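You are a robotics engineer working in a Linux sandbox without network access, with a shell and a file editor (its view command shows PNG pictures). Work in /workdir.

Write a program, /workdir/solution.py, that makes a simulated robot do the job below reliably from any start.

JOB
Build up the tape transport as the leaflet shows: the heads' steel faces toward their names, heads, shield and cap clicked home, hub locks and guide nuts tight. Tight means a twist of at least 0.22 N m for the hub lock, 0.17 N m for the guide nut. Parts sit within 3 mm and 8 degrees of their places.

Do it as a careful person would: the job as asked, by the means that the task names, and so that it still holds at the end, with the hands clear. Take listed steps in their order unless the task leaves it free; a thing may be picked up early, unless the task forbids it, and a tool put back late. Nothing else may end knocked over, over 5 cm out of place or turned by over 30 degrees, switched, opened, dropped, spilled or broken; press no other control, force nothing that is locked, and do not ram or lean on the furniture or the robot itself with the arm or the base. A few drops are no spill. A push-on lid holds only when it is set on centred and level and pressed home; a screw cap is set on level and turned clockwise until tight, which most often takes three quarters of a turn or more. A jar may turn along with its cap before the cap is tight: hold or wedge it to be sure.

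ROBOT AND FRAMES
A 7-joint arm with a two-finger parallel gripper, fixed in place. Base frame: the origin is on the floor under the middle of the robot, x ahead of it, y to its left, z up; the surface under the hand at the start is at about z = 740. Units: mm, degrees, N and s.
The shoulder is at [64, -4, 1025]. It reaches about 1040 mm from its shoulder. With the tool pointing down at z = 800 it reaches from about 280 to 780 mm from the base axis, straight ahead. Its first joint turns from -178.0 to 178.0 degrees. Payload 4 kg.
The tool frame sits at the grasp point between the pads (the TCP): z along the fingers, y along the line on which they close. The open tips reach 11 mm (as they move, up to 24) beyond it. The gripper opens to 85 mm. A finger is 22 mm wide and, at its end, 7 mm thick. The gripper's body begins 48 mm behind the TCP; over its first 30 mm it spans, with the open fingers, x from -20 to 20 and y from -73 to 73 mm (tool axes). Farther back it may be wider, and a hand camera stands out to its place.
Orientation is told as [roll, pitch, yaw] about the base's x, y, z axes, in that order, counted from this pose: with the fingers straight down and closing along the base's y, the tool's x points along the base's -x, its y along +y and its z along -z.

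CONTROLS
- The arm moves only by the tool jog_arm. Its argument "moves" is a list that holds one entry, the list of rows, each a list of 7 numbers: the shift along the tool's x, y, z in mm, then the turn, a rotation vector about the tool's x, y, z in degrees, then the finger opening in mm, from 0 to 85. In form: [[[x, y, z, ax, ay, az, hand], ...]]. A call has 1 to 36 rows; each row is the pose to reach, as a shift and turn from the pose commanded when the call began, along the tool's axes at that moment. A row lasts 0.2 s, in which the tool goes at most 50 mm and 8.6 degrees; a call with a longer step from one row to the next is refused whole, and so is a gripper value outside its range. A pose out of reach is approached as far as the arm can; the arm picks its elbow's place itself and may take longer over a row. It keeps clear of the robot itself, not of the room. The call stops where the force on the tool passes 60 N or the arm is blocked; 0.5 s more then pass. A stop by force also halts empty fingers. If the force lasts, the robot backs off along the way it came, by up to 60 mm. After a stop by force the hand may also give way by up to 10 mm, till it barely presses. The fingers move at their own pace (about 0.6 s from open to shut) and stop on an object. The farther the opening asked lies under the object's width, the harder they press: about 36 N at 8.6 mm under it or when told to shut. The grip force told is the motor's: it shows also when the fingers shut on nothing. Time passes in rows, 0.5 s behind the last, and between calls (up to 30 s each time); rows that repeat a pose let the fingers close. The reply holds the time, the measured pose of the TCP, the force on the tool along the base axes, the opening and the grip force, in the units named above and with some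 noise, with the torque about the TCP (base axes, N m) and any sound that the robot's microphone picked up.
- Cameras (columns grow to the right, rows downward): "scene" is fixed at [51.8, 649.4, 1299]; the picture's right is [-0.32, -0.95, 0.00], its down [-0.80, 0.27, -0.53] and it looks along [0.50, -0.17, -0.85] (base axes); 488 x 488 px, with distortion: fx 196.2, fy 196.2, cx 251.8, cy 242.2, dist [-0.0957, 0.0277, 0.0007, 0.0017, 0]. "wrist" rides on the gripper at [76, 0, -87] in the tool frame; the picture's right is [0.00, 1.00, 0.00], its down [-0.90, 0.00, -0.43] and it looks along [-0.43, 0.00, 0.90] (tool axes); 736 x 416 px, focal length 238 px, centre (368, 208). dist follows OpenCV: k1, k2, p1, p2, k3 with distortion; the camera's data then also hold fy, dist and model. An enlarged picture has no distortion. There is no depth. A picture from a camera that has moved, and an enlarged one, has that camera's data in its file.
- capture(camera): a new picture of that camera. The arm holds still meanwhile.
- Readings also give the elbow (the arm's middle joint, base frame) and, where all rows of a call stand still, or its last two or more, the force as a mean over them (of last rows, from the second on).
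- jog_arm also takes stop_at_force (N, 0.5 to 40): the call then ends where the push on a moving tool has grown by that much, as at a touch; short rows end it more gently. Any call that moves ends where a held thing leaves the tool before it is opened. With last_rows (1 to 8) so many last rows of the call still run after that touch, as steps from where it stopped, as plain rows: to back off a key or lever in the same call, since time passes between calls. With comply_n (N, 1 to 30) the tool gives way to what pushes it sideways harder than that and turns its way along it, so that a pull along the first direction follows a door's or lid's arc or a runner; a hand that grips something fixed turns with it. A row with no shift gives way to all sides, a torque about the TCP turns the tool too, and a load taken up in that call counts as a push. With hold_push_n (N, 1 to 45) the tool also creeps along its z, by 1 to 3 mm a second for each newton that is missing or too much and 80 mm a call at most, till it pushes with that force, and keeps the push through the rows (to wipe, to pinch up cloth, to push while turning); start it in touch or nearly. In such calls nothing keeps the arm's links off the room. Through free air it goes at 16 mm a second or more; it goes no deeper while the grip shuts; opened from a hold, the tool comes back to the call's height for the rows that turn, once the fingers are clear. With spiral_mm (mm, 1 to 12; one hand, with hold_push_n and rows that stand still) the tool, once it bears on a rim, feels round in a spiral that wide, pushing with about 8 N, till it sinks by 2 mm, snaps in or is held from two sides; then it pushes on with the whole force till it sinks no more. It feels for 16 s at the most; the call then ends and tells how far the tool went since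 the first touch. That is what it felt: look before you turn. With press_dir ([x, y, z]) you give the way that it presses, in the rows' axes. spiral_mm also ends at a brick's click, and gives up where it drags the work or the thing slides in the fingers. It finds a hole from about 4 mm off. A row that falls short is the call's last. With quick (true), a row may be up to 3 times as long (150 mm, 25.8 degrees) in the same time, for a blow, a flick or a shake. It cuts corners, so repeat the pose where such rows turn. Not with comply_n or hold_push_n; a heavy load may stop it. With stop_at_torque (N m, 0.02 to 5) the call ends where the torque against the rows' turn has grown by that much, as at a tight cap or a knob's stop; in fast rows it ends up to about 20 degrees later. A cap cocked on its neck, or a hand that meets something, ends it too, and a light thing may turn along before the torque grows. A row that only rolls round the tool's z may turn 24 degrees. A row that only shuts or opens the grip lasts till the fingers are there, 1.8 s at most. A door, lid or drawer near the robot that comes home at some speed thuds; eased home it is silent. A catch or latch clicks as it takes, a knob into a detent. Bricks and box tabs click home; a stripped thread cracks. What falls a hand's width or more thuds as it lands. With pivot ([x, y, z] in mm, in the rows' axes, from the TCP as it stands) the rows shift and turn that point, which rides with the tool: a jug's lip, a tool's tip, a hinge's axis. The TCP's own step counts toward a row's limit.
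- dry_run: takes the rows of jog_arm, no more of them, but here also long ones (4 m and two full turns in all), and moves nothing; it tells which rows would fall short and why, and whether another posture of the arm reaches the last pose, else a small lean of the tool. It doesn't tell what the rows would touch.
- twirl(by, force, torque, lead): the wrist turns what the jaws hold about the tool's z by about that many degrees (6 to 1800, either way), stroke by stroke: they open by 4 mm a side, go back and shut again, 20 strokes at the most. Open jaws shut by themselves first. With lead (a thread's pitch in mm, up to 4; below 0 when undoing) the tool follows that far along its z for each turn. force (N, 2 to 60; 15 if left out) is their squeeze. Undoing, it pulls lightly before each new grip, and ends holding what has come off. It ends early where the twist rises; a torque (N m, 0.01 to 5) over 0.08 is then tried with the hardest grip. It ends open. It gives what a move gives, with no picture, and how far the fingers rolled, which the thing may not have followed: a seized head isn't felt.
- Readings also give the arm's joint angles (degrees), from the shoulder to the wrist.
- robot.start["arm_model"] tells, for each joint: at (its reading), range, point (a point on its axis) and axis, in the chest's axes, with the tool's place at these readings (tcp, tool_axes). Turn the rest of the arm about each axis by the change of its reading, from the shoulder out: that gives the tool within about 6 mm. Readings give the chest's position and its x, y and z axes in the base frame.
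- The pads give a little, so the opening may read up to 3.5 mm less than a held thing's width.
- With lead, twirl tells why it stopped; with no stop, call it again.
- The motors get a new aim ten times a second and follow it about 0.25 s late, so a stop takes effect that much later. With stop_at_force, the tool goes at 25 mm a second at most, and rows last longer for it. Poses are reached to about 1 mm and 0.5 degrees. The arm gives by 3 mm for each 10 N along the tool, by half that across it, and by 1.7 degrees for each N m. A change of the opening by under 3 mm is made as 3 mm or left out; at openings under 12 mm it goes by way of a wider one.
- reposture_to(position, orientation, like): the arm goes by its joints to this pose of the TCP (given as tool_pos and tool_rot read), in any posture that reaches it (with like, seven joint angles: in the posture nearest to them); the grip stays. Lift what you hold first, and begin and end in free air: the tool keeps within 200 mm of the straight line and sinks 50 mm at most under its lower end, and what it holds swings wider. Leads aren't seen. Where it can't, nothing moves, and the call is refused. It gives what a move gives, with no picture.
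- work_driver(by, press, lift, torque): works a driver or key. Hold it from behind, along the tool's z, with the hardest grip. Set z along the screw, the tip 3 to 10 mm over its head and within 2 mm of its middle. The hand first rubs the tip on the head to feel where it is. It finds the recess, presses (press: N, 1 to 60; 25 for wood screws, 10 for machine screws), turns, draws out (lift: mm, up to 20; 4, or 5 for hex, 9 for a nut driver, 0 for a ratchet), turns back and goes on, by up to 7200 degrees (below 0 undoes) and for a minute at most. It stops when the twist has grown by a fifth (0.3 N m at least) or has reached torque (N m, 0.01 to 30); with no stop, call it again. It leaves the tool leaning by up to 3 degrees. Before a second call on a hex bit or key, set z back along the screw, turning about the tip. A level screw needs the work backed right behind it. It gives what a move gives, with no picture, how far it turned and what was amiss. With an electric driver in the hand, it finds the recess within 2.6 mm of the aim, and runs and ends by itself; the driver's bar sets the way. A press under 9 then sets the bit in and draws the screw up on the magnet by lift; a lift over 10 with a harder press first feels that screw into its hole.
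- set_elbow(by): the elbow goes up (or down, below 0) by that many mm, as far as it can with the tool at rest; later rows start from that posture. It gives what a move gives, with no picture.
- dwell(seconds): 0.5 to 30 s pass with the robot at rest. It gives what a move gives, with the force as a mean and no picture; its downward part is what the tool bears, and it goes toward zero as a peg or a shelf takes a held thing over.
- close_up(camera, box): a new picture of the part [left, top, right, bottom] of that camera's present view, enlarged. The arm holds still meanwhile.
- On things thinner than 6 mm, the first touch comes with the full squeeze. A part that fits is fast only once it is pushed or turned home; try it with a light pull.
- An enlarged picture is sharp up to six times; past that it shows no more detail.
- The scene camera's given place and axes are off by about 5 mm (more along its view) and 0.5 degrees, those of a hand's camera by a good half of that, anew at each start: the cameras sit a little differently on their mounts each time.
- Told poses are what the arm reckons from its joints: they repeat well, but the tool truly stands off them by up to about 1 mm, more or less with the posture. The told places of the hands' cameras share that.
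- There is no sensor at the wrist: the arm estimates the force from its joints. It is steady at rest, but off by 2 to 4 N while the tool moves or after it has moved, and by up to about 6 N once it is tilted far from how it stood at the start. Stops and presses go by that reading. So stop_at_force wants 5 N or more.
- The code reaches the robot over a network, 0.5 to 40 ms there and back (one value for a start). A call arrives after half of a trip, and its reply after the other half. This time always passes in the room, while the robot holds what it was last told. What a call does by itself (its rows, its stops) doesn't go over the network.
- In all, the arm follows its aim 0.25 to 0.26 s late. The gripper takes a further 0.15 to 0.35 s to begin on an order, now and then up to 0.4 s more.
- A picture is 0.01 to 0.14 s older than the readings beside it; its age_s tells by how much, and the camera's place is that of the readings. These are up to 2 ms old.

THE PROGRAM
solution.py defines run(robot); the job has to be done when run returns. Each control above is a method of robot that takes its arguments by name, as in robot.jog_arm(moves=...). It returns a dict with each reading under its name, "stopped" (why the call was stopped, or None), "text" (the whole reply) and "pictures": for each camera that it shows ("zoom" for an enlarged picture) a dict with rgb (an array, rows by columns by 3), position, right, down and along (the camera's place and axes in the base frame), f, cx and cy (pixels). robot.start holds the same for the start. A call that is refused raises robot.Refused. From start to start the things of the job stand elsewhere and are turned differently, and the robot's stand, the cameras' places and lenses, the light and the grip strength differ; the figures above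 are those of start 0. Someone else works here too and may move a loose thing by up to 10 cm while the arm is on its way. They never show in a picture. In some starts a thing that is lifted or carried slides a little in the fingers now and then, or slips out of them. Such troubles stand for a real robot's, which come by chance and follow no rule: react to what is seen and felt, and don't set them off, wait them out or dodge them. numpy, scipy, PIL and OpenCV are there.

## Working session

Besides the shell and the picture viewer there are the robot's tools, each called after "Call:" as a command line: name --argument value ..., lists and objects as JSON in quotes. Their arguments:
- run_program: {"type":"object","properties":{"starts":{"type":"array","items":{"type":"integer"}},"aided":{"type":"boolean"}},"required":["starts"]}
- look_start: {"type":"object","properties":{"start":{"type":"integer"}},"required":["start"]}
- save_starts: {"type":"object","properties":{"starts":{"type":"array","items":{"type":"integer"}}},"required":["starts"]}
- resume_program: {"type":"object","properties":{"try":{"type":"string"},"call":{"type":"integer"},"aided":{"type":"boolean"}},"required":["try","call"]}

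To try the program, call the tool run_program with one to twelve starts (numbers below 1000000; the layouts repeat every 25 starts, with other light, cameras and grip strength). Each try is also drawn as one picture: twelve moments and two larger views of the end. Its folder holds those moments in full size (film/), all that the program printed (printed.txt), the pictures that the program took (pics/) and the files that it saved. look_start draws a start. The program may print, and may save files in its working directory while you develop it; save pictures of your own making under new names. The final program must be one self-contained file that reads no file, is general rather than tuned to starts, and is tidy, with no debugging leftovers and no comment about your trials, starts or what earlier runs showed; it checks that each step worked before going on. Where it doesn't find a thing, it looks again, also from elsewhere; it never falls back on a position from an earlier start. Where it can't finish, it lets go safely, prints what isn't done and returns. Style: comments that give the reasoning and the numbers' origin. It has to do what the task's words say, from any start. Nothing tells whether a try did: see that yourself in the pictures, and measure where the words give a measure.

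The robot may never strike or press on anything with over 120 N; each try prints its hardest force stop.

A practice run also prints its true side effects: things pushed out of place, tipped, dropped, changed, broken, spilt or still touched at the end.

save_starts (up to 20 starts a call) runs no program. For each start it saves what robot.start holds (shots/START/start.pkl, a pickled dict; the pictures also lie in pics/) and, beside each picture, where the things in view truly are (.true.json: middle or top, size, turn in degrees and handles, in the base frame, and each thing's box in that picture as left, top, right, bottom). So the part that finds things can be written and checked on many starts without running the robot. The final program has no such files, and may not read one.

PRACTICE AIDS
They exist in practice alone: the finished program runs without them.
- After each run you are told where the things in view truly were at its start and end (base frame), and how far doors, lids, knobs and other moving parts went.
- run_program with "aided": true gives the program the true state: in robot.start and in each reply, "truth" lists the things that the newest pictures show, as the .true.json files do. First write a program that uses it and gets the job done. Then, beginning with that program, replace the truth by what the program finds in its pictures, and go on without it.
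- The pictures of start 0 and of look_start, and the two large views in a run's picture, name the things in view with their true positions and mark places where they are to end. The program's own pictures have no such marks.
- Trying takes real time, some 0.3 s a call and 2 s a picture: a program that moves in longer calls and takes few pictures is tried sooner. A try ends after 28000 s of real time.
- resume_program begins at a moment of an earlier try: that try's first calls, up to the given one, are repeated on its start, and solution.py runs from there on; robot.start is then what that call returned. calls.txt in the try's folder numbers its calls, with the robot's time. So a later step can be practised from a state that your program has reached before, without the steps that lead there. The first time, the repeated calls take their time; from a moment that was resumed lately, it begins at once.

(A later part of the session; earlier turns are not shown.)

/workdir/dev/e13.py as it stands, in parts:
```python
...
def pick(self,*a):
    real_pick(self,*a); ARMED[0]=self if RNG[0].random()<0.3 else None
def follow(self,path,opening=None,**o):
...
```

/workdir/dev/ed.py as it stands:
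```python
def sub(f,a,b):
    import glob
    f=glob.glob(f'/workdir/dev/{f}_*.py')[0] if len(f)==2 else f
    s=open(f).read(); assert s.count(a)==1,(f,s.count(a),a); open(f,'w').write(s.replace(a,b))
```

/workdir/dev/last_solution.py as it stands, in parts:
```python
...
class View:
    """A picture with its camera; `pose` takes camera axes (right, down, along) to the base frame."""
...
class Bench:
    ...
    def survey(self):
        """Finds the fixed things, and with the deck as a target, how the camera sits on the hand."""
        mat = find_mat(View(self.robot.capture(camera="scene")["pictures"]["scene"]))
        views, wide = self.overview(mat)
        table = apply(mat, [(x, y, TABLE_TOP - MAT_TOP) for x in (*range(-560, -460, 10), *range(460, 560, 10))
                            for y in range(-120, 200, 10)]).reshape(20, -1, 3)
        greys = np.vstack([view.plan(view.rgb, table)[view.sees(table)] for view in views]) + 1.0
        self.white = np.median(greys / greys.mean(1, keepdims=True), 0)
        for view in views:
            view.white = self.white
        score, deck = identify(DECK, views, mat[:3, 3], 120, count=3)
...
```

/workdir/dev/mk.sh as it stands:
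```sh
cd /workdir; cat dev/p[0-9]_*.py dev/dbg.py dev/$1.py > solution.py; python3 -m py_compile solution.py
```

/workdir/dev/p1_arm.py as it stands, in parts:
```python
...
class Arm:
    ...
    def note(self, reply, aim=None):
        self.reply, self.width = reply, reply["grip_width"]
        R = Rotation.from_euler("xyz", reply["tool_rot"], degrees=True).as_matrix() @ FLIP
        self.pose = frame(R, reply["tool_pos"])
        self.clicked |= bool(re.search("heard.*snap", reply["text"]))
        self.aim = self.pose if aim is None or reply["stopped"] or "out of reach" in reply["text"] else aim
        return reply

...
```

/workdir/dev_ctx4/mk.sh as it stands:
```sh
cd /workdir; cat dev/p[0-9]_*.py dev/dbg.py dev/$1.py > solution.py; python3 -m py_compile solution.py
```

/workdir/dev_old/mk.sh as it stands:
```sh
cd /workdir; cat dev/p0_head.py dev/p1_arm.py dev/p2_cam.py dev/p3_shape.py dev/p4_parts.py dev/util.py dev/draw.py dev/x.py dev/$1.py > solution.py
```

Call:
run_program --starts '[25,26,27,28,39,40,41,42,43,44]'

```text
start 25: the program crashed; ended at 0 s after 1 calls; force stops 0; side effects: none; picture: runs/048_start25/film.png
truly, at the start (base frame, mm): transport deck middle [389.0, 375.0, 794.0], turned -45.0 degrees; reel table middle [276.0, 622.0, 758.0], turned -45.0 degrees; hub adaptor middle [186.0, 725.0, 763.0], turned 64.0 degrees; guide flange middle [214.0, 521.0, 752.0], turned -33.0 degrees; guide flange middle [178.0, 595.0, 752.0], turned -45.0 degrees; guide sleeve middle [143.0, 517.0, 756.0], turned 53.0 degrees; reel table middle [636.0, 262.0, 758.0], turned -45.0 degrees; hub adaptor middle [719.0, 179.0, 763.0], turned -45.0 degrees; guide flange middle [744.0, 322.0, 744.0], turned 88.0 degrees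; guide flange middle [576.0, 130.0, 752.0], turned 172.0 degrees; guide sleeve middle [771.0, 274.0, 748.0], turned -89.0 degrees; pinch roller middle [636.0, 97.0, 756.0], turned -109.0 degrees; hub lock middle [141.0, 637.0, 756.0], turned -75.0 degrees; guide nut middle [18.0, 602.0, 754.0], turned -110.0 degrees; hub lock middle [713.0, 78.0, 756.0], turned -19.0 degrees; guide nut middle [787.0, 143.0, 752.0], turned -101.0 degrees
truly, at the end (base frame, mm): transport deck middle [389.0, 375.0, 794.0], turned -45.0 degrees; reel table middle [276.0, 622.0, 758.0], turned -45.0 degrees; hub adaptor middle [186.0, 725.0, 763.0], turned 64.0 degrees; guide flange middle [214.0, 521.0, 752.0], turned -33.0 degrees; guide flange middle [178.0, 595.0, 752.0], turned -45.0 degrees; guide sleeve middle [143.0, 517.0, 756.0], turned 53.0 degrees; reel table middle [636.0, 262.0, 758.0], turned -45.0 degrees; hub adaptor middle [719.0, 179.0, 763.0], turned -45.0 degrees; guide flange middle [744.0, 322.0, 744.0], turned 88.0 degrees; guide flange middle [576.0, 130.0, 752.0], turned 172.0 degrees; guide sleeve middle [771.0, 274.0, 748.0], turned -89.0 degrees; pinch roller middle [636.0, 97.0, 756.0], turned -109.0 degrees; hub lock middle [141.0, 637.0, 756.0], turned -75.0 degrees; guide nut middle [18.0, 602.0, 754.0], turned -110.0 degrees; hub lock middle [713.0, 78.0, 756.0], turned -19.0 degrees; guide nut middle [787.0, 143.0, 752.0], turned -101.0 degrees
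Traceback (most recent call last):
  File "solution.py", line 1903, in run
    pickle.dump(robot.start,open('start.pkl','wb')); real_run(Counted(robot))
                                                     ~~~~~~~~^^^^^^^^^^^^^^^^
  File "solution.py", line 1796, in run
    if fitter.persist(fitter.survey):
       ~~~~~~~~~~~~~~^^^^^^^^^^^^^^^
  File "solution.py", line 1776, in persist
    step(*args)
    ~~~~^^^^^^^
  File "solution.py", line 1174, in survey
    score, mat = find_mat(View(self.arm.note(self.robot.capture(camera="scene"))["pictures"]["scene"]))
                               ~~~~~~~~~~~~~^^^^^^^^^^^^^^^^^^^^^^^^^^^^^^^^^^^^
  File "solution.py", line 175, in note
    self.reply, self.width = reply, reply["grip_width"]
                                    ~~~~~^^^^^^^^^^^^^^
KeyError: 'grip_width'

start 26: the program crashed; ended at 0 s after 1 calls; force stops 0; side effects: none; picture: runs/048_start26/film.png
truly, at the start (base frame, mm): transport deck middle [490.0, 40.0, 794.0], turned -90.0 degrees; reel table middle [585.0, 295.0, 758.0], turned -90.0 degrees; hub adaptor middle [555.0, 491.0, 761.0], turned -99.0 degrees; guide flange middle [497.0, 275.0, 752.0], turned -90.0 degrees; guide flange middle [459.0, 370.0, 752.0], turned 44.0 degrees; guide sleeve middle [439.0, 310.0, 756.0], turned -90.0 degrees; reel table middle [585.0, -215.0, 758.0], turned -90.0 degrees; hub adaptor middle [585.0, -332.0, 763.0], turned -90.0 degrees; guide flange middle [450.0, -182.0, 752.0], turned 138.0 degrees; guide flange middle [423.0, -451.0, 744.0], turned -46.0 degrees; guide sleeve middle [573.0, -421.0, 750.0], turned -175.0 degrees; pinch roller middle [439.0, -240.0, 756.0], turned -20.0 degrees; hub lock middle [346.0, 479.0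, 756.0], turned 153.0 degrees; guide nut middle [458.0, 479.0, 754.0], turned -93.0 degrees; hub lock middle [506.0, -246.0, 756.0], turned 88.0 degrees; guide nut middle [657.0, -329.0, 750.0], turned -76.0 degrees
truly, at the end (base frame, mm): transport deck middle [490.0, 40.0, 794.0], turned -90.0 degrees; reel table middle [585.0, 295.0, 758.0], turned -90.0 degrees; hub adaptor middle [555.0, 491.0, 761.0], turned -99.0 degrees; guide flange middle [497.0, 275.0, 752.0], turned -90.0 degrees; guide flange middle [459.0, 370.0, 752.0], turned 44.0 degrees; guide sleeve middle [439.0, 310.0, 756.0], turned -90.0 degrees; reel table middle [585.0, -215.0, 758.0], turned -90.0 degrees; hub adaptor middle [585.0, -332.0, 763.0], turned -90.0 degrees; guide flange middle [450.0, -182.0, 752.0], turned 138.0 degrees; guide flange middle [423.0, -451.0, 744.0], turned -46.0 degrees; guide sleeve middle [573.0, -421.0, 750.0], turned -175.0 degrees; pinch roller middle [439.0, -240.0, 756.0], turned -20.0 degrees; hub lock middle [346.0, 479.0, 756.0], turned 153.0 degrees; guide nut middle [458.0, 479.0, 754.0], turned -93.0 degrees; hub lock middle [506.0, -246.0, 756.0], turned 88.0 degrees; guide nut middle [657.0, -329.0, 750.0], turned -76.0 degrees
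Traceback (most recent call last):
  File "solution.py", line 1903, in run
    pickle.dump(robot.start,open('start.pkl','wb')); real_run(Counted(robot))
                                                     ~~~~~~~~^^^^^^^^^^^^^^^^
  File "solution.py", line 1796, in run
    if fitter.persist(fitter.survey):
       ~~~~~~~~~~~~~~^^^^^^^^^^^^^^^
  File "solution.py", line 1776, in persist
    step(*args)
    ~~~~^^^^^^^
  File "solution.py", line 1174, in survey
    score, mat = find_mat(View(self.arm.note(self.robot.capture(camera="scene"))["pictures"]["scene"]))
                               ~~~~~~~~~~~~~^^^^^^^^^^^^^^^^^^^^^^^^^^^^^^^^^^^^
  File "solution.py", line 175, in note
    self.reply, self.width = reply, reply["grip_width"]
                                    ~~~~~^^^^^^^^^^^^^^
KeyError: 'grip_width'

start 27: the program crashed; ended at 0 s after 1 calls; force stops 0; side effects: none; picture: runs/048_start27/film.png
truly, at the start (base frame, mm): transport deck middle [435.0, 342.0, 791.0], turned 45.0 degrees; reel table middle [311.0, 587.0, 758.0], turned -45.0 degrees; hub adaptor middle [248.0, 670.0, 763.0], turned -33.0 degrees; guide flange middle [264.0, 480.0, 752.0], turned -126.0 degrees; guide flange middle [129.0, 580.0, 752.0], turned 144.0 degrees; guide sleeve middle [208.0, 588.0, 756.0], turned 171.0 degrees; reel table middle [670.0, 307.0, 758.0], turned 36.0 degrees; hub adaptor middle [754.0, 144.0, 763.0], turned -45.0 degrees; guide flange middle [589.0, 223.0, 752.0], turned 126.0 degrees; guide flange middle [880.0, 136.0, 744.0], turned 154.0 degrees; guide sleeve middle [840.0, 205.0, 748.0], turned -118.0 degrees; pinch roller middle [648.0, 37.0, 756.0], turned 144.0 degrees; hub lock middle [39.0, 550.0, 756.0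], turned -28.0 degrees; guide nut middle [172.0, 622.0, 754.0], turned -158.0 degrees; hub lock middle [787.0, 25.0, 748.0], turned -57.0 degrees; guide nut middle [775.0, 219.0, 751.0], turned 47.0 degrees
truly, at the end (base frame, mm): transport deck middle [435.0, 342.0, 791.0], turned 45.0 degrees; reel table middle [311.0, 587.0, 758.0], turned -45.0 degrees; hub adaptor middle [248.0, 670.0, 763.0], turned -33.0 degrees; guide flange middle [264.0, 480.0, 752.0], turned -126.0 degrees; guide flange middle [129.0, 580.0, 752.0], turned 144.0 degrees; guide sleeve middle [208.0, 588.0, 756.0], turned 171.0 degrees; reel table middle [670.0, 307.0, 758.0], turned 36.0 degrees; hub adaptor middle [754.0, 144.0, 763.0], turned -45.0 degrees; guide flange middle [589.0, 223.0, 752.0], turned 126.0 degrees; guide flange middle [880.0, 136.0, 744.0], turned 154.0 degrees; guide sleeve middle [840.0, 205.0, 748.0], turned -118.0 degrees; pinch roller middle [648.0, 37.0, 756.0], turned 144.0 degrees; hub lock middle [39.0, 550.0, 756.0], turned -28.0 degrees; guide nut middle [172.0, 622.0, 754.0], turned -158.0 degrees; hub lock middle [787.0, 25.0, 748.0], turned -57.0 degrees; guide nut middle [775.0, 219.0, 751.0], turned 47.0 degrees
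Traceback (most recent call last):
  File "solution.py", line 1903, in run
    pickle.dump(robot.start,open('start.pkl','wb')); real_run(Counted(robot))
                                                     ~~~~~~~~^^^^^^^^^^^^^^^^
  File "solution.py", line 1796, in run
    if fitter.persist(fitter.survey):
       ~~~~~~~~~~~~~~^^^^^^^^^^^^^^^
  File "solution.py", line 1776, in persist
    step(*args)
    ~~~~^^^^^^^
  File "solution.py", line 1174, in survey
    score, mat = find_mat(View(self.arm.note(self.robot.capture(camera="scene"))["pictures"]["scene"]))
                               ~~~~~~~~~~~~~^^^^^^^^^^^^^^^^^^^^^^^^^^^^^^^^^^^^
  File "solution.py", line 175, in note
    self.reply, self.width = reply, reply["grip_width"]
                                    ~~~~~^^^^^^^^^^^^^^
KeyError: 'grip_width'

start 28: the program crashed; ended at 0 s after 1 calls; force stops 0; side effects: none; picture: runs/048_start28/film.png
truly, at the start (base frame, mm): transport deck middle [424.0, 410.0, 794.0], turned -45.0 degrees; reel table middle [327.0, 670.0, 758.0], turned 44.0 degrees; hub adaptor middle [221.0, 802.0, 763.0], turned 73.0 degrees; guide flange middle [233.0, 532.0, 752.0], turned -97.0 degrees; guide flange middle [214.0, 631.0, 752.0], turned -45.0 degrees; guide sleeve middle [197.0, 565.0, 756.0], turned -45.0 degrees; reel table middle [672.0, 297.0, 758.0], turned -45.0 degrees; hub adaptor middle [743.0, 190.0, 763.0], turned 62.0 degrees; guide flange middle [593.0, 218.0, 752.0], turned -166.0 degrees; guide flange middle [848.0, 228.0, 748.0], turned 59.0 degrees; guide sleeve middle [617.0, 142.0, 756.0], turned 90.0 degrees; pinch roller middle [665.0, 108.0, 756.0], turned -118.0 degrees; hub lock middle [262.0, 725.0, 756.0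], turned 34.0 degrees; guide nut middle [41.0, 643.0, 754.0], turned 28.0 degrees; hub lock middle [774.0, 52.0, 748.0], turned 5.0 degrees; guide nut middle [834.0, 149.0, 746.0], turned 105.0 degrees
truly, at the end (base frame, mm): transport deck middle [424.0, 410.0, 794.0], turned -45.0 degrees; reel table middle [327.0, 670.0, 758.0], turned 44.0 degrees; hub adaptor middle [221.0, 802.0, 763.0], turned 73.0 degrees; guide flange middle [233.0, 532.0, 752.0], turned -97.0 degrees; guide flange middle [214.0, 631.0, 752.0], turned -45.0 degrees; guide sleeve middle [197.0, 565.0, 756.0], turned -45.0 degrees; reel table middle [672.0, 297.0, 758.0], turned -45.0 degrees; hub adaptor middle [743.0, 190.0, 763.0], turned 62.0 degrees; guide flange middle [593.0, 218.0, 752.0], turned -166.0 degrees; guide flange middle [848.0, 228.0, 748.0], turned 59.0 degrees; guide sleeve middle [617.0, 142.0, 756.0], turned 90.0 degrees; pinch roller middle [665.0, 108.0, 756.0], turned -118.0 degrees; hub lock middle [262.0, 725.0, 756.0], turned 34.0 degrees; guide nut middle [41.0, 643.0, 754.0], turned 28.0 degrees; hub lock middle [774.0, 52.0, 748.0], turned 5.0 degrees; guide nut middle [834.0, 149.0, 746.0], turned 105.0 degrees
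Traceback (most recent call last):
  File "solution.py", line 1903, in run
    pickle.dump(robot.start,open('start.pkl','wb')); real_run(Counted(robot))
                                                     ~~~~~~~~^^^^^^^^^^^^^^^^
  File "solution.py", line 1796, in run
    if fitter.persist(fitter.survey):
       ~~~~~~~~~~~~~~^^^^^^^^^^^^^^^
  File "solution.py", line 1776, in persist
    step(*args)
    ~~~~^^^^^^^
  File "solution.py", line 1174, in survey
    score, mat = find_mat(View(self.arm.note(self.robot.capture(camera="scene"))["pictures"]["scene"]))
                               ~~~~~~~~~~~~~^^^^^^^^^^^^^^^^^^^^^^^^^^^^^^^^^^^^
  File "solution.py", line 175, in note
    self.reply, self.width = reply, reply["grip_width"]
                                    ~~~~~^^^^^^^^^^^^^^
KeyError: 'grip_width'

start 39: the program crashed; ended at 0 s after 1 calls; force stops 0; side effects: none; picture: runs/048_start39/film.png
truly, at the start (base frame, mm): transport deck middle [334.0, -349.0, 794.0], turned -135.0 degrees; reel table middle [622.0, -276.0, 758.0], turned -135.0 degrees; hub adaptor middle [747.0, -188.0, 763.0], turned 176.0 degrees; guide flange middle [546.0, -228.0, 752.0], turned -135.0 degrees; guide flange middle [638.0, -42.0, 752.0], turned -133.0 degrees; guide sleeve middle [602.0, -73.0, 756.0], turned 38.0 degrees; reel table middle [262.0, -636.0, 758.0], turned -135.0 degrees; hub adaptor middle [149.0, -861.0, 755.0], turned 142.0 degrees; guide flange middle [360.0, -650.0, 744.0], turned -36.0 degrees; guide flange middle [-18.0, -689.0, 744.0], turned -152.0 degrees; guide sleeve middle [131.0, -602.0, 756.0], turned 61.0 degrees; pinch roller middle [229.0, -799.0, 748.0], turned -135.0 degrees; hub lock middle [690.0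, -71.0, 753.0], turned -75.0 degrees; guide nut middle [523.0, -171.0, 754.0], turned 85.0 degrees; hub lock middle [175.0, -711.0, 756.0], turned 163.0 degrees; guide nut middle [253.0, -744.0, 751.0], turned -167.0 degrees
truly, at the end (base frame, mm): transport deck middle [334.0, -349.0, 794.0], turned -135.0 degrees; reel table middle [622.0, -276.0, 758.0], turned -135.0 degrees; hub adaptor middle [747.0, -188.0, 763.0], turned 176.0 degrees; guide flange middle [546.0, -228.0, 752.0], turned -135.0 degrees; guide flange middle [638.0, -42.0, 752.0], turned -133.0 degrees; guide sleeve middle [602.0, -73.0, 756.0], turned 38.0 degrees; reel table middle [262.0, -636.0, 758.0], turned -135.0 degrees; hub adaptor middle [149.0, -861.0, 755.0], turned 142.0 degrees; guide flange middle [360.0, -650.0, 744.0], turned -36.0 degrees; guide flange middle [-18.0, -689.0, 744.0], turned -152.0 degrees; guide sleeve middle [131.0, -602.0, 756.0], turned 61.0 degrees; pinch roller middle [229.0, -799.0, 748.0], turned -135.0 degrees; hub lock middle [690.0, -71.0, 753.0], turned -75.0 degrees; guide nut middle [523.0, -171.0, 754.0], turned 85.0 degrees; hub lock middle [175.0, -711.0, 756.0], turned 163.0 degrees; guide nut middle [253.0, -744.0, 751.0], turned -167.0 degrees
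Traceback (most recent call last):
  File "solution.py", line 1903, in run
    pickle.dump(robot.start,open('start.pkl','wb')); real_run(Counted(robot))
                                                     ~~~~~~~~^^^^^^^^^^^^^^^^
  File "solution.py", line 1796, in run
    if fitter.persist(fitter.survey):
       ~~~~~~~~~~~~~~^^^^^^^^^^^^^^^
  File "solution.py", line 1776, in persist
    step(*args)
    ~~~~^^^^^^^
  File "solution.py", line 1174, in survey
    score, mat = find_mat(View(self.arm.note(self.robot.capture(camera="scene"))["pictures"]["scene"]))
                               ~~~~~~~~~~~~~^^^^^^^^^^^^^^^^^^^^^^^^^^^^^^^^^^^^
  File "solution.py", line 175, in note
    self.reply, self.width = reply, reply["grip_width"]
                                    ~~~~~^^^^^^^^^^^^^^
KeyError: 'grip_width'

start 40: the program crashed; ended at 0 s after 1 calls; force stops 0; side effects: none; picture: runs/048_start40/film.png
truly, at the start (base frame, mm): transport deck middle [424.0, 410.0, 794.0], turned -45.0 degrees; reel table middle [346.0, 677.0, 758.0], turned 39.0 degrees; hub adaptor middle [204.0, 788.0, 763.0], turned -56.0 degrees; guide flange middle [233.0, 530.0, 752.0], turned -15.0 degrees; guide flange middle [19.0, 633.0, 750.0], turned -14.0 degrees; guide sleeve middle [236.0, 604.0, 756.0], turned 69.0 degrees; reel table middle [672.0, 297.0, 758.0], turned -45.0 degrees; hub adaptor middle [806.0, 274.0, 760.0], turned 116.0 degrees; guide flange middle [595.0, 249.0, 752.0], turned -45.0 degrees; guide flange middle [666.0, 78.0, 752.0], turned -85.0 degrees; guide sleeve middle [584.0, 170.0, 756.0], turned -157.0 degrees; pinch roller middle [733.0, 6.0, 748.0], turned 81.0 degrees; hub lock middle [129.0, 709.0, 756.0],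 turned 46.0 degrees; guide nut middle [114.0, 656.0, 754.0], turned 74.0 degrees; hub lock middle [747.0, 153.0, 756.0], turned 134.0 degrees; guide nut middle [741.0, 349.0, 746.0], turned -141.0 degrees
truly, at the end (base frame, mm): transport deck middle [424.0, 410.0, 794.0], turned -45.0 degrees; reel table middle [346.0, 677.0, 758.0], turned 39.0 degrees; hub adaptor middle [204.0, 788.0, 763.0], turned -56.0 degrees; guide flange middle [233.0, 530.0, 752.0], turned -15.0 degrees; guide flange middle [19.0, 633.0, 750.0], turned -14.0 degrees; guide sleeve middle [236.0, 604.0, 756.0], turned 69.0 degrees; reel table middle [672.0, 297.0, 758.0], turned -45.0 degrees; hub adaptor middle [806.0, 274.0, 760.0], turned 116.0 degrees; guide flange middle [595.0, 249.0, 752.0], turned -45.0 degrees; guide flange middle [666.0, 78.0, 752.0], turned -85.0 degrees; guide sleeve middle [584.0, 170.0, 756.0], turned -157.0 degrees; pinch roller middle [733.0, 6.0, 748.0], turned 81.0 degrees; hub lock middle [129.0, 709.0, 756.0], turned 46.0 degrees; guide nut middle [114.0, 656.0, 754.0], turned 74.0 degrees; hub lock middle [747.0, 153.0, 756.0], turned 134.0 degrees; guide nut middle [741.0, 349.0, 746.0], turned -141.0 degrees
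Traceback (most recent call last):
  File "solution.py", line 1903, in run
    pickle.dump(robot.start,open('start.pkl','wb')); real_run(Counted(robot))
                                                     ~~~~~~~~^^^^^^^^^^^^^^^^
  File "solution.py", line 1796, in run
    if fitter.persist(fitter.survey):
       ~~~~~~~~~~~~~~^^^^^^^^^^^^^^^
  File "solution.py", line 1776, in persist
    step(*args)
    ~~~~^^^^^^^
  File "solution.py", line 1174, in survey
    score, mat = find_mat(View(self.arm.note(self.robot.capture(camera="scene"))["pictures"]["scene"]))
                               ~~~~~~~~~~~~~^^^^^^^^^^^^^^^^^^^^^^^^^^^^^^^^^^^^
  File "solution.py", line 175, in note
    self.reply, self.width = reply, reply["grip_width"]
                                    ~~~~~^^^^^^^^^^^^^^
KeyError: 'grip_width'

start 41: the program crashed; ended at 0 s after 1 calls; force stops 0; side effects: none; picture: runs/048_start41/film.png
truly, at the start (base frame, mm): transport deck middle [424.0, 339.0, 794.0], turned -45.0 degrees; reel table middle [311.0, 587.0, 758.0], turned -45.0 degrees; hub adaptor middle [230.0, 688.0, 763.0], turned -69.0 degrees; guide flange middle [231.0, 490.0, 752.0], turned -140.0 degrees; guide flange middle [213.0, 560.0, 752.0], turned -45.0 degrees; guide sleeve middle [82.0, 587.0, 756.0], turned -169.0 degrees; reel table middle [672.0, 226.0, 758.0], turned -45.0 degrees; hub adaptor middle [853.0, 189.0, 755.0], turned -22.0 degrees; guide flange middle [732.0, 315.0, 744.0], turned 130.0 degrees; guide flange middle [748.0, 47.0, 752.0], turned 33.0 degrees; guide sleeve middle [790.0, 57.0, 750.0], turned -143.0 degrees; pinch roller middle [625.0, 103.0, 756.0], turned -74.0 degrees; hub lock middle [114.0, 645.0, 756.0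], turned 109.0 degrees; guide nut middle [141.0, 519.0, 754.0], turned -176.0 degrees; hub lock middle [677.0, 68.0, 756.0], turned -24.0 degrees; guide nut middle [723.0, -63.0, 746.0], turned -74.0 degrees
truly, at the end (base frame, mm): transport deck middle [424.0, 339.0, 794.0], turned -45.0 degrees; reel table middle [311.0, 587.0, 758.0], turned -45.0 degrees; hub adaptor middle [230.0, 688.0, 763.0], turned -69.0 degrees; guide flange middle [231.0, 490.0, 752.0], turned -140.0 degrees; guide flange middle [213.0, 560.0, 752.0], turned -45.0 degrees; guide sleeve middle [82.0, 587.0, 756.0], turned -169.0 degrees; reel table middle [672.0, 226.0, 758.0], turned -45.0 degrees; hub adaptor middle [853.0, 189.0, 755.0], turned -22.0 degrees; guide flange middle [732.0, 315.0, 744.0], turned 130.0 degrees; guide flange middle [748.0, 47.0, 752.0], turned 33.0 degrees; guide sleeve middle [790.0, 57.0, 750.0], turned -143.0 degrees; pinch roller middle [625.0, 103.0, 756.0], turned -74.0 degrees; hub lock middle [114.0, 645.0, 756.0], turned 109.0 degrees; guide nut middle [141.0, 519.0, 754.0], turned -176.0 degrees; hub lock middle [677.0, 68.0, 756.0], turned -24.0 degrees; guide nut middle [723.0, -63.0, 746.0], turned -74.0 degrees
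Traceback (most recent call last):
  File "solution.py", line 1903, in run
    pickle.dump(robot.start,open('start.pkl','wb')); real_run(Counted(robot))
                                                     ~~~~~~~~^^^^^^^^^^^^^^^^
  File "solution.py", line 1796, in run
    if fitter.persist(fitter.survey):
       ~~~~~~~~~~~~~~^^^^^^^^^^^^^^^
  File "solution.py", line 1776, in persist
    step(*args)
    ~~~~^^^^^^^
  File "solution.py", line 1174, in survey
    score, mat = find_mat(View(self.arm.note(self.robot.capture(camera="scene"))["pictures"]["scene"]))
                               ~~~~~~~~~~~~~^^^^^^^^^^^^^^^^^^^^^^^^^^^^^^^^^^^^
  File "solution.py", line 175, in note
    self.reply, self.width = reply, reply["grip_width"]
                                    ~~~~~^^^^^^^^^^^^^^
KeyError: 'grip_width'

start 42: the program crashed; ended at 0 s after 1 calls; force stops 0; side effects: none; picture: runs/048_start42/film.png
truly, at the start (base frame, mm): transport deck middle [424.0, 339.0, 794.0], turned -45.0 degrees; reel table middle [339.0, 593.0, 758.0], turned 134.0 degrees; hub adaptor middle [214.0, 723.0, 763.0], turned 47.0 degrees; guide flange middle [287.0, 518.0, 752.0], turned -18.0 degrees; guide flange middle [105.0, 580.0, 752.0], turned -131.0 degrees; guide sleeve middle [167.0, 497.0, 756.0], turned -81.0 degrees; reel table middle [672.0, 215.0, 758.0], turned -45.0 degrees; hub adaptor middle [754.0, 144.0, 763.0], turned -45.0 degrees; guide flange middle [578.0, 190.0, 752.0], turned -80.0 degrees; guide flange middle [668.0, -19.0, 752.0], turned -102.0 degrees; guide sleeve middle [792.0, 25.0, 748.0], turned -16.0 degrees; pinch roller middle [699.0, 92.0, 756.0], turned 83.0 degrees; hub lock middle [258.0, 650.0, 756.0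], turned 81.0 degrees; guide nut middle [179.0, 664.0, 754.0], turned 44.0 degrees; hub lock middle [835.0, 209.0, 748.0], turned -103.0 degrees; guide nut middle [845.0, 103.0, 746.0], turned -24.0 degrees
truly, at the end (base frame, mm): transport deck middle [424.0, 339.0, 794.0], turned -45.0 degrees; reel table middle [339.0, 593.0, 758.0], turned 134.0 degrees; hub adaptor middle [214.0, 723.0, 763.0], turned 47.0 degrees; guide flange middle [287.0, 518.0, 752.0], turned -18.0 degrees; guide flange middle [105.0, 580.0, 752.0], turned -131.0 degrees; guide sleeve middle [167.0, 497.0, 756.0], turned -81.0 degrees; reel table middle [672.0, 215.0, 758.0], turned -45.0 degrees; hub adaptor middle [754.0, 144.0, 763.0], turned -45.0 degrees; guide flange middle [578.0, 190.0, 752.0], turned -80.0 degrees; guide flange middle [668.0, -19.0, 752.0], turned -102.0 degrees; guide sleeve middle [792.0, 25.0, 748.0], turned -16.0 degrees; pinch roller middle [699.0, 92.0, 756.0], turned 83.0 degrees; hub lock middle [258.0, 650.0, 756.0], turned 81.0 degrees; guide nut middle [179.0, 664.0, 754.0], turned 44.0 degrees; hub lock middle [835.0, 209.0, 748.0], turned -103.0 degrees; guide nut middle [845.0, 103.0, 746.0], turned -24.0 degrees
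Traceback (most recent call last):
  File "solution.py", line 1903, in run
    pickle.dump(robot.start,open('start.pkl','wb')); real_run(Counted(robot))
                                                     ~~~~~~~~^^^^^^^^^^^^^^^^
  File "solution.py", line 1796, in run
    if fitter.persist(fitter.survey):
       ~~~~~~~~~~~~~~^^^^^^^^^^^^^^^
  File "solution.py", line 1776, in persist
    step(*args)
    ~~~~^^^^^^^
  File "solution.py", line 1174, in survey
    score, mat = find_mat(View(self.arm.note(self.robot.capture(camera="scene"))["pictures"]["scene"]))
                               ~~~~~~~~~~~~~^^^^^^^^^^^^^^^^^^^^^^^^^^^^^^^^^^^^
  File "solution.py", line 175, in note
    self.reply, self.width = reply, reply["grip_width"]
                                    ~~~~~^^^^^^^^^^^^^^
KeyError: 'grip_width'

start 43: the program crashed; ended at 0 s after 1 calls; force stops 0; side effects: none; picture: runs/048_start43/film.png
truly, at the start (base frame, mm): transport deck middle [400.0, 354.0, 794.0], turned 43.0 degrees; reel table middle [276.0, 622.0, 758.0], turned -45.0 degrees; hub adaptor middle [114.0, 694.0, 763.0], turned -155.0 degrees; guide flange middle [228.0, 546.0, 752.0], turned -45.0 degrees; guide flange middle [69.0, 604.0, 752.0], turned -145.0 degrees; guide sleeve middle [5.0, 592.0, 756.0], turned 10.0 degrees; reel table middle [636.0, 262.0, 758.0], turned -45.0 degrees; hub adaptor middle [801.0, 235.0, 759.0], turned -41.0 degrees; guide flange middle [409.0, 112.0, 750.0], turned 108.0 degrees; guide flange middle [629.0, 146.0, 752.0], turned 84.0 degrees; guide sleeve middle [743.0, 44.0, 748.0], turned -132.0 degrees; pinch roller middle [648.0, 84.0, 756.0], turned 141.0 degrees; hub lock middle [150.0, 518.0, 756.0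], turned -169.0 degrees; guide nut middle [158.0, 772.0, 753.0], turned 7.0 degrees; hub lock middle [754.0, 137.0, 756.0], turned 25.0 degrees; guide nut middle [738.0, 300.0, 746.0], turned 138.0 degrees
truly, at the end (base frame, mm): transport deck middle [400.0, 354.0, 794.0], turned 43.0 degrees; reel table middle [276.0, 622.0, 758.0], turned -45.0 degrees; hub adaptor middle [114.0, 694.0, 763.0], turned -155.0 degrees; guide flange middle [228.0, 546.0, 752.0], turned -45.0 degrees; guide flange middle [69.0, 604.0, 752.0], turned -145.0 degrees; guide sleeve middle [5.0, 592.0, 756.0], turned 10.0 degrees; reel table middle [636.0, 262.0, 758.0], turned -45.0 degrees; hub adaptor middle [801.0, 235.0, 759.0], turned -41.0 degrees; guide flange middle [409.0, 112.0, 750.0], turned 108.0 degrees; guide flange middle [629.0, 146.0, 752.0], turned 84.0 degrees; guide sleeve middle [743.0, 44.0, 748.0], turned -132.0 degrees; pinch roller middle [648.0, 84.0, 756.0], turned 141.0 degrees; hub lock middle [150.0, 518.0, 756.0], turned -169.0 degrees; guide nut middle [158.0, 772.0, 753.0], turned 7.0 degrees; hub lock middle [754.0, 137.0, 756.0], turned 25.0 degrees; guide nut middle [738.0, 300.0, 746.0], turned 138.0 degrees
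Traceback (most recent call last):
  File "solution.py", line 1903, in run
    pickle.dump(robot.start,open('start.pkl','wb')); real_run(Counted(robot))
                                                     ~~~~~~~~^^^^^^^^^^^^^^^^
  File "solution.py", line 1796, in run
    if fitter.persist(fitter.survey):
       ~~~~~~~~~~~~~~^^^^^^^^^^^^^^^
  File "solution.py", line 1776, in persist
    step(*args)
    ~~~~^^^^^^^
  File "solution.py", line 1174, in survey
    score, mat = find_mat(View(self.arm.note(self.robot.capture(camera="scene"))["pictures"]["scene"]))
                               ~~~~~~~~~~~~~^^^^^^^^^^^^^^^^^^^^^^^^^^^^^^^^^^^^
  File "solution.py", line 175, in note
    self.reply, self.width = reply, reply["grip_width"]
                                    ~~~~~^^^^^^^^^^^^^^
KeyError: 'grip_width'

start 44: the program crashed; ended at 0 s after 1 calls; force stops 0; side effects: none; picture: runs/048_start44/film.png
truly, at the start (base frame, mm): transport deck middle [460.0, 375.0, 794.0], turned -45.0 degrees; reel table middle [346.0, 622.0, 758.0], turned -45.0 degrees; hub adaptor middle [294.0, 707.0, 763.0], turned 44.0 degrees; guide flange middle [298.0, 546.0, 752.0], turned -45.0 degrees; guide flange middle [54.0, 599.0, 750.0], turned 34.0 degrees; guide sleeve middle [109.0, 631.0, 756.0], turned -5.0 degrees; reel table middle [707.0, 262.0, 758.0], turned -45.0 degrees; hub adaptor middle [878.0, 207.0, 760.0], turned -99.0 degrees; guide flange middle [598.0, 215.0, 752.0], turned 43.0 degrees; guide flange middle [791.0, 140.0, 752.0], turned 30.0 degrees; guide sleeve middle [604.0, 137.0, 756.0], turned -100.0 degrees; pinch roller middle [749.0, 37.0, 755.0], turned -102.0 degrees; hub lock middle [194.0, 654.0, 756.0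], turned -45.0 degrees; guide nut middle [135.0, 684.0, 751.0], turned -136.0 degrees; hub lock middle [688.0, 124.0, 756.0], turned -131.0 degrees; guide nut middle [674.0, 55.0, 754.0], turned 156.0 degrees
truly, at the end (base frame, mm): transport deck middle [460.0, 375.0, 794.0], turned -45.0 degrees; reel table middle [346.0, 622.0, 758.0], turned -45.0 degrees; hub adaptor middle [294.0, 707.0, 763.0], turned 44.0 degrees; guide flange middle [298.0, 546.0, 752.0], turned -45.0 degrees; guide flange middle [54.0, 599.0, 750.0], turned 34.0 degrees; guide sleeve middle [109.0, 631.0, 756.0], turned -5.0 degrees; reel table middle [707.0, 262.0, 758.0], turned -45.0 degrees; hub adaptor middle [878.0, 207.0, 760.0], turned -99.0 degrees; guide flange middle [598.0, 215.0, 752.0], turned 43.0 degrees; guide flange middle [791.0, 140.0, 752.0], turned 30.0 degrees; guide sleeve middle [604.0, 137.0, 756.0], turned -100.0 degrees; pinch roller middle [749.0, 37.0, 755.0], turned -102.0 degrees; hub lock middle [194.0, 654.0, 756.0], turned -45.0 degrees; guide nut middle [135.0, 684.0, 751.0], turned -136.0 degrees; hub lock middle [688.0, 124.0, 756.0], turned -131.0 degrees; guide nut middle [674.0, 55.0, 754.0], turned 156.0 degrees
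Traceback (most recent call last):
  File "solution.py", line 1903, in run
    pickle.dump(robot.start,open('start.pkl','wb')); real_run(Counted(robot))
                                                     ~~~~~~~~^^^^^^^^^^^^^^^^
  File "solution.py", line 1796, in run
    if fitter.persist(fitter.survey):
       ~~~~~~~~~~~~~~^^^^^^^^^^^^^^^
  File "solution.py", line 1776, in persist
    step(*args)
    ~~~~^^^^^^^
  File "solution.py", line 1174, in survey
    score, mat = find_mat(View(self.arm.note(self.robot.capture(camera="scene"))["pictures"]["scene"]))
                               ~~~~~~~~~~~~~^^^^^^^^^^^^^^^^^^^^^^^^^^^^^^^^^^^^
  File "solution.py", line 175, in note
    self.reply, self.width = reply, reply["grip_width"]
                                    ~~~~~^^^^^^^^^^^^^^
KeyError: 'grip_width'
```

```bash
cd /workdir; python3 - <<'E'
exec(open('dev/ed.py').read())
sub('p7','View(self.arm.note(self.robot.capture(camera="scene"))["pictures"]["scene"])','View(self.robot.capture(camera="scene")["pictures"]["scene"])')
E
(cat dev/e13.py; echo 'del STEPS[2:]') | sed 's/<0.3 else/<0.6 else/' > dev/e14.py; sh dev/mk.sh e14
```

```text
(no output)
```

Call:
run_program --starts '[35]'

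```text
start 35: the program crashed; ended at 338 s after 168 calls; force stops 0; side effects: none; picture: runs/049_start35/film.png
truly, at the start (base frame, mm): transport deck middle [389.0, 375.0, 794.0], turned -45.0 degrees; reel table middle [276.0, 622.0, 758.0], turned -45.0 degrees; hub adaptor middle [193.0, 705.0, 763.0], turned -45.0 degrees; guide flange middle [183.0, 489.0, 752.0], turned 52.0 degrees; guide flange middle [218.0, 570.0, 752.0], turned -41.0 degrees; guide sleeve middle [25.0, 605.0, 756.0], turned -154.0 degrees; reel table middle [690.0, 315.0, 756.0], turned 54.0 degrees; hub adaptor middle [774.0, 215.0, 762.0], turned 14.0 degrees; guide flange middle [563.0, 180.0, 752.0], turned 155.0 degrees; guide flange middle [668.0, -20.0, 744.0], turned -144.0 degrees; guide sleeve middle [549.0, 114.0, 756.0], turned -24.0 degrees; pinch roller middle [821.0, 117.0, 748.0], turned 19.0 degrees; hub lock middle [93.0, 653.0, 756.0], turned -125.0 degrees; guide nut middle [141.0, 561.0, 754.0], turned 49.0 degrees; hub lock middle [629.0, 239.0, 756.0], turned 52.0 degrees; guide nut middle [625.0, 140.0, 754.0], turned -66.0 degrees
truly, at the end (base frame, mm): transport deck middle [389.0, 375.0, 794.0], turned -45.0 degrees; reel table middle [365.0, 492.0, 801.0], turned -51.0 degrees; hub adaptor middle [193.0, 705.0, 763.0], turned -45.0 degrees; guide flange middle [183.0, 489.0, 752.0], turned 52.0 degrees; guide flange middle [218.0, 570.0, 752.0], turned -41.0 degrees; guide sleeve middle [25.0, 605.0, 756.0], turned -154.0 degrees; reel table middle [365.0, 492.0, 821.0], turned 84.0 degrees; hub adaptor middle [774.0, 216.0, 762.0], turned 14.0 degrees; guide flange middle [563.0, 180.0, 752.0], turned 155.0 degrees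; guide flange middle [668.0, -20.0, 744.0], turned -144.0 degrees; guide sleeve middle [549.0, 114.0, 756.0], turned -24.0 degrees; pinch roller middle [821.0, 117.0, 748.0], turned 19.0 degrees; hub lock middle [93.0, 653.0, 756.0], turned -125.0 degrees; guide nut middle [141.0, 561.0, 754.0], turned 49.0 degrees; hub lock middle [629.0, 239.0, 756.0], turned 52.0 degrees; guide nut middle [625.0, 140.0, 754.0], turned -66.0 degrees
Setback: the reel table slipped out
Setback: the reel table is not on its seat
Setback: the reel table is not where it was
Setback: the reel table slipped out
Setback: the reel table is not on its seat
Setback: the reel table is not where it was
Setback: the reel table did not go home
Traceback (most recent call last):
  File "solution.py", line 1903, in run
    pickle.dump(robot.start,open('start.pkl','wb')); real_run(Counted(robot))
                                                     ~~~~~~~~^^^^^^^^^^^^^^^^
  File "solution.py", line 1797, in run
    while steps and fitter.persist(fitter.fit, steps[0]):
                    ~~~~~~~~~~~~~~^^^^^^^^^^^^^^^^^^^^^^
  File "solution.py", line 1776, in persist
    step(*args)
    ~~~~^^^^^^^
  File "solution.py", line 1887, in quick_fit
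    if not seat.torque: return real_fit(self,seat)
                               ~~~~~~~~^^^^^^^^^^^
  File "solution.py", line 1739, in fit
    thing = next((thing for thing in self.things if thing.seat is seat), None) or self.bring(seat)
                                                                                  ~~~~~~~~~~^^^^^^
  File "solution.py", line 1698, in bring
    self.put(*putting)
    ~~~~~~~~^^^^^^^^^^
  File "solution.py", line 1668, in put
    return self.let_go(seat)
           ~~~~~~~~~~~^^^^^^
  File "solution.py", line 1676, in let_go
    arm.move(shift(z=30 + (seat.depth if seat else 0)) @ arm.aim, 10)
    ~~~~~~~~^^^^^^^^^^^^^^^^^^^^^^^^^^^^^^^^^^^^^^^^^^^^^^^^^^^^^^^^^
  File "solution.py", line 195, in move
    return self.follow(line(self.aim, T, step), opening, **options)
           ~~~~~~~~~~~^^^^^^^^^^^^^^^^^^^^^^^^^^^^^^^^^^^^^^^^^^^^^
  File "solution.py", line 1898, in follow
    self.note(self.robot.jog_arm(moves=[rows.tolist()]),P[-1]); heard=extra(self.reply); real_follow(self,[self.aim]); log('  TESTDROP',b.held.kind.name,k,n,P[min(k+2,len(P)-1),:3,3],heard)
                                                                                                                                        ^^^^^^^^^^^
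AttributeError: 'NoneType' object has no attribute 'kind'
```

```bash
cd /workdir; grep -v "review\|close\|  down\|JOINTS" runs/049_start35/log.txt | cut -c1-190
```

```text
deck [388.94 374.41 788.29   0.01   0.02 -45.04] mount [ 0.45  1.01 -1.33 -0.16  0.08 -0.11] 0.68 t=54 call=30 F=[ 1.9  1.3 -1.6] w=85.1 
  DONE t=54 call=30 F=[ 1.9  1.3 -1.6] w=85.1  0.1 12:43:07 {}
reel table inspect 2 0.77 rival 0.00 (was 0.78) [276.11 622.08 748.26] moved [0.21 0.22 0.05] up [ 0. -0.  1.] d002_inspect t=86 call=36 F=[ 1.1  2.2 -4.5] w=85.1 
  plan c=0.5 lean 0/0 t=32 open=47 to deck hold [  0.    0.   31.3   0.  180.    0. ]
  last 0.78/0.76 [ 0.09 -0.01  0.01] d003_last
  grip 32 t=97 call=41 F=[ 1.6  0.5 -2. ] w=31.9  28.9
  TESTDROP reel table 6 11 [364.88 491.53 883.86] 
SETBACK the reel table slipped out t=102 call=44 F=[-1.   0.1 -1.9] w=23.2 the held thing left the tool [364.  491.4 883.6] 
  verify 0.13 [-0.44  0.36  4.64  2.37 -0.91  0.  ] [0.12 0.13 0.13 0.09 0.07 0.08 0.09 0.09 0.08 0.08 0.07 0.08 0.06 0.06 0.05 0.06 0.05 0.05] d004_verify
SETBACK the reel table is not on its seat t=112 call=50 F=[-0.4  1.6 -1.9] w=85.1  [355.7 471.8 883.9] 
reel table inspect 2 0.13 rival 0.10 (was 0.77) [349.39 502.8  810.32] moved [-14.7   14.01  18.48] up [-0.09 -0.3   0.95] d005_inspect t=122 call=55 F=[ 0.6 -0.4 -2.9] w=85.1 
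SETBACK the reel table is not where it was t=122 call=55 F=[ 0.6 -0.4 -2.9] w=85.1  [347.1 477.4 882.7] 
  search; lacking {} d006_search
reel table inspect 2 0.60 rival 0.00 (was 0.75) [345.98 539.86 788.57] moved [-0.07 -0.01  0.01] up [ 0.   -0.01  1.  ] d007_inspect t=145 call=66 F=[ 0.7  0.2 -2.3] w=85.1 
  plan c=0.5 lean 0/0 t=32 open=47 to deck hold [  0.    0.   31.3   0.  180.    0. ]
  last 0.68/0.64 [ 0.22 -0.39  0.  ] d008_last
  grip 32 t=156 call=71 F=[-0.3 -0.1 -1.2] w=31.9  29.2
  TESTDROP reel table 4 8 [364.99 491.72 884.15] 
SETBACK the reel table slipped out t=161 call=74 F=[-1.2  0.1 -0.5] w=23.2 the held thing left the tool [364.8 491.5 884.6] 
  verify 0.20 [-0.08  0.31 45.06 -0.33 -0.98 -0.  ] [0.08 0.08 0.09 0.09 0.09 0.09 0.09 0.09 0.1  0.13 0.13 0.15 0.17 0.17 0.19 0.2  0.19 0.17] d009_verify
SETBACK the reel table is not on its seat t=170 call=80 F=[ 0.4 -0.4 -4.2] w=85.1  [347.8 476.9 882.6] 
reel table inspect 2 0.18 rival 0.17 (was 0.60) [367.91 490.56 803.55] moved [ 2.92 -3.4  11.98] up [-0.    0.22  0.98] d010_inspect t=180 call=85 F=[-0.6 -0.5 -1. ] w=85.1 
SETBACK the reel table is not where it was t=180 call=85 F=[-0.6 -0.5 -1. ] w=85.1  [369.8 493.5 886.7] 
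  search; lacking {'reel table': 1} d011_search
reel table inspect 2 0.70 rival 0.20 (was 0.56) [688.73 313.58 746.3 ] moved [ 0.44  0.31 -0.53] up [-0.09 -0.1   0.99] d012_inspect t=204 call=96 F=[ 1.2  3.  -1.6] w=85.1 
  plan c=1.0 lean 2/8 t=32 open=47 to deck hold [ -1.73   0.    31.19   0.   172.5    0.  ]
  last 0.80/0.78 [-0.    0.07  0.02] d013_last
  grip 32 t=214 call=101 F=[ 1.4  1.4 -2.8] w=31.5  28.8
  hold 0.79 [-0.17 -0.04 -0.02] [-0.04 -0.21 -0.02] d014_hold t=220 call=104 F=[ 0.9  0.7 -3.4] w=31.5 
  locate 0.64 [ 0.14  0.76  0.08  0.   -0.01 -0.03] d015_locate
  put left 19.5 [-0.24 -0.51 19.48] t=228 call=107 F=[ 1.   0.7 -1.1] w=31.5 stopped in row 30: the force on the tool changed by as much as was asked; t 
  put left 19.5 [-0.24 -0.51 19.48] t=230 call=108 F=[ 1.6  0.3 -2.1] w=31.5 stopped in row 7: the force on the tool changed by as much as was asked; th 
  verify 0.77 [ 0.15 -0.13 20.18 -0.05  0.04  0.  ] [0.25 0.25 0.26 0.29 0.37 0.76 0.76 0.77 0.77 0.43 0.36 0.25 0.25 0.16 0.14 0.12 0.1  0.1 ] d016_verify
  locate 0.67 [-0.   -0.6   0.03  0.01  0.01 -0.02] d017_locate
  push [-0.44 -0.39 -2.06] [1.5, 0.6, 2.5] False 12.2
  pushed 19.977184136575787 False
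  verify 0.79 [-0.14  0.17 19.99  0.11 -0.28 -0.  ] [0.26 0.26 0.28 0.32 0.41 0.79 0.79 0.79 0.79 0.5  0.39 0.3  0.23 0.18 0.12 0.12 0.11 0.1 ] d018_verify
  locate 0.64 [0.01 0.17 0.02 0.01 0.01 0.  ] d019_locate
  push [ 0.3   0.5  -1.44] [0.8, -0.6, 0.4] False 12.2
  push [ 0.1   0.2  -8.34] [-1.4, -3.9, 9.8] False 12.2
  pushed 19.911695308969882 False
  verify 0.78 [ 0.06  0.15 19.52 -0.06 -0.14 -0.  ] [0.25 0.25 0.26 0.35 0.53 0.78 0.78 0.77 0.77 0.53 0.39 0.26 0.23 0.15 0.15 0.13 0.11 0.1 ] d020_verify
  locate 0.66 [-0.29  0.13  0.02  0.01  0.01  0.01] d021_locate
  push [-0.07  0.25 -2.37] [-0.5, 1.6, 2.0] False 11.8
  pushed 19.96020123645293 False
SETBACK the reel table did not go home t=303 call=148 F=[-0.3  1.  -3.3] w=11.8  [365.2 491.9 934.2] 
reel table inspect 2 0.78 rival 0.16 (was 0.70) [365.61 492.11 811.27] moved [ 0.3  -0.1   0.18] up [ 0. -0.  1.] d022_inspect t=310 call=153 F=[-0.5  0.7 -3.1] w=84.7 
  plan c=0.5 lean 0/0 t=32 open=47 to deck hold [  0.    0.   31.3   0.  180.    0. ]
  last 0.78/0.78 [-0.22  0.13 -0.  ] d023_last
  grip 32 t=321 call=158 F=[ 0.6 -0.3 -1.8] w=31.5  29.6
  hold 0.76 [ 0.14 -0.05 -0.01] [-0.02  0.06  0.  ] d024_hold t=324 call=161 F=[-1.   1.  -1.7] w=31.5 
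  locate 0.72 [ 0.16  0.08  0.07  0.   -0.   -0.02] d025_locate
  put left 19.3 [-0.23 -0.28 19.34] t=332 call=164 F=[ 1.   0.9 -0.4] w=31.5 stopped in row 30: the force on the tool changed by as much as was asked; t 
  put left 19.3 [-0.33 -0.38 19.34] t=334 call=165 F=[ 0.9 -0.2 -0.6] w=31.5 stopped in row 7: the force on the tool changed by as much as was asked; th 
```

```bash
cd /workdir; cat > dev/v.py <<'E'
import cv2,glob,numpy as np,sys
def g(r,n):
    im=cv2.imread(glob.glob(f'/workdir/runs/{r}/d{n:03d}_*.jpg')[0]); return im[:,-1472:] if im.shape[1]>=1472 else np.hstack([im,im*0])
ims=[]
for a in sys.argv[1:]:
    r,ns=a.split(':'); ims+=[cv2.resize(g(r,int(n)),None,fx=0.5,fy=0.5,interpolation=cv2.INTER_AREA) for n in ns.split(',')]
if len(ims)%2: ims.append(ims[0]*0)
cv2.imwrite('/tmp/a.png',np.vstack([np.hstack(ims[i:i+2]) for i in range(0,len(ims),2)]))
E
python3 dev/v.py 049_start35:9,10,11,15
```

```text
(no output)
```

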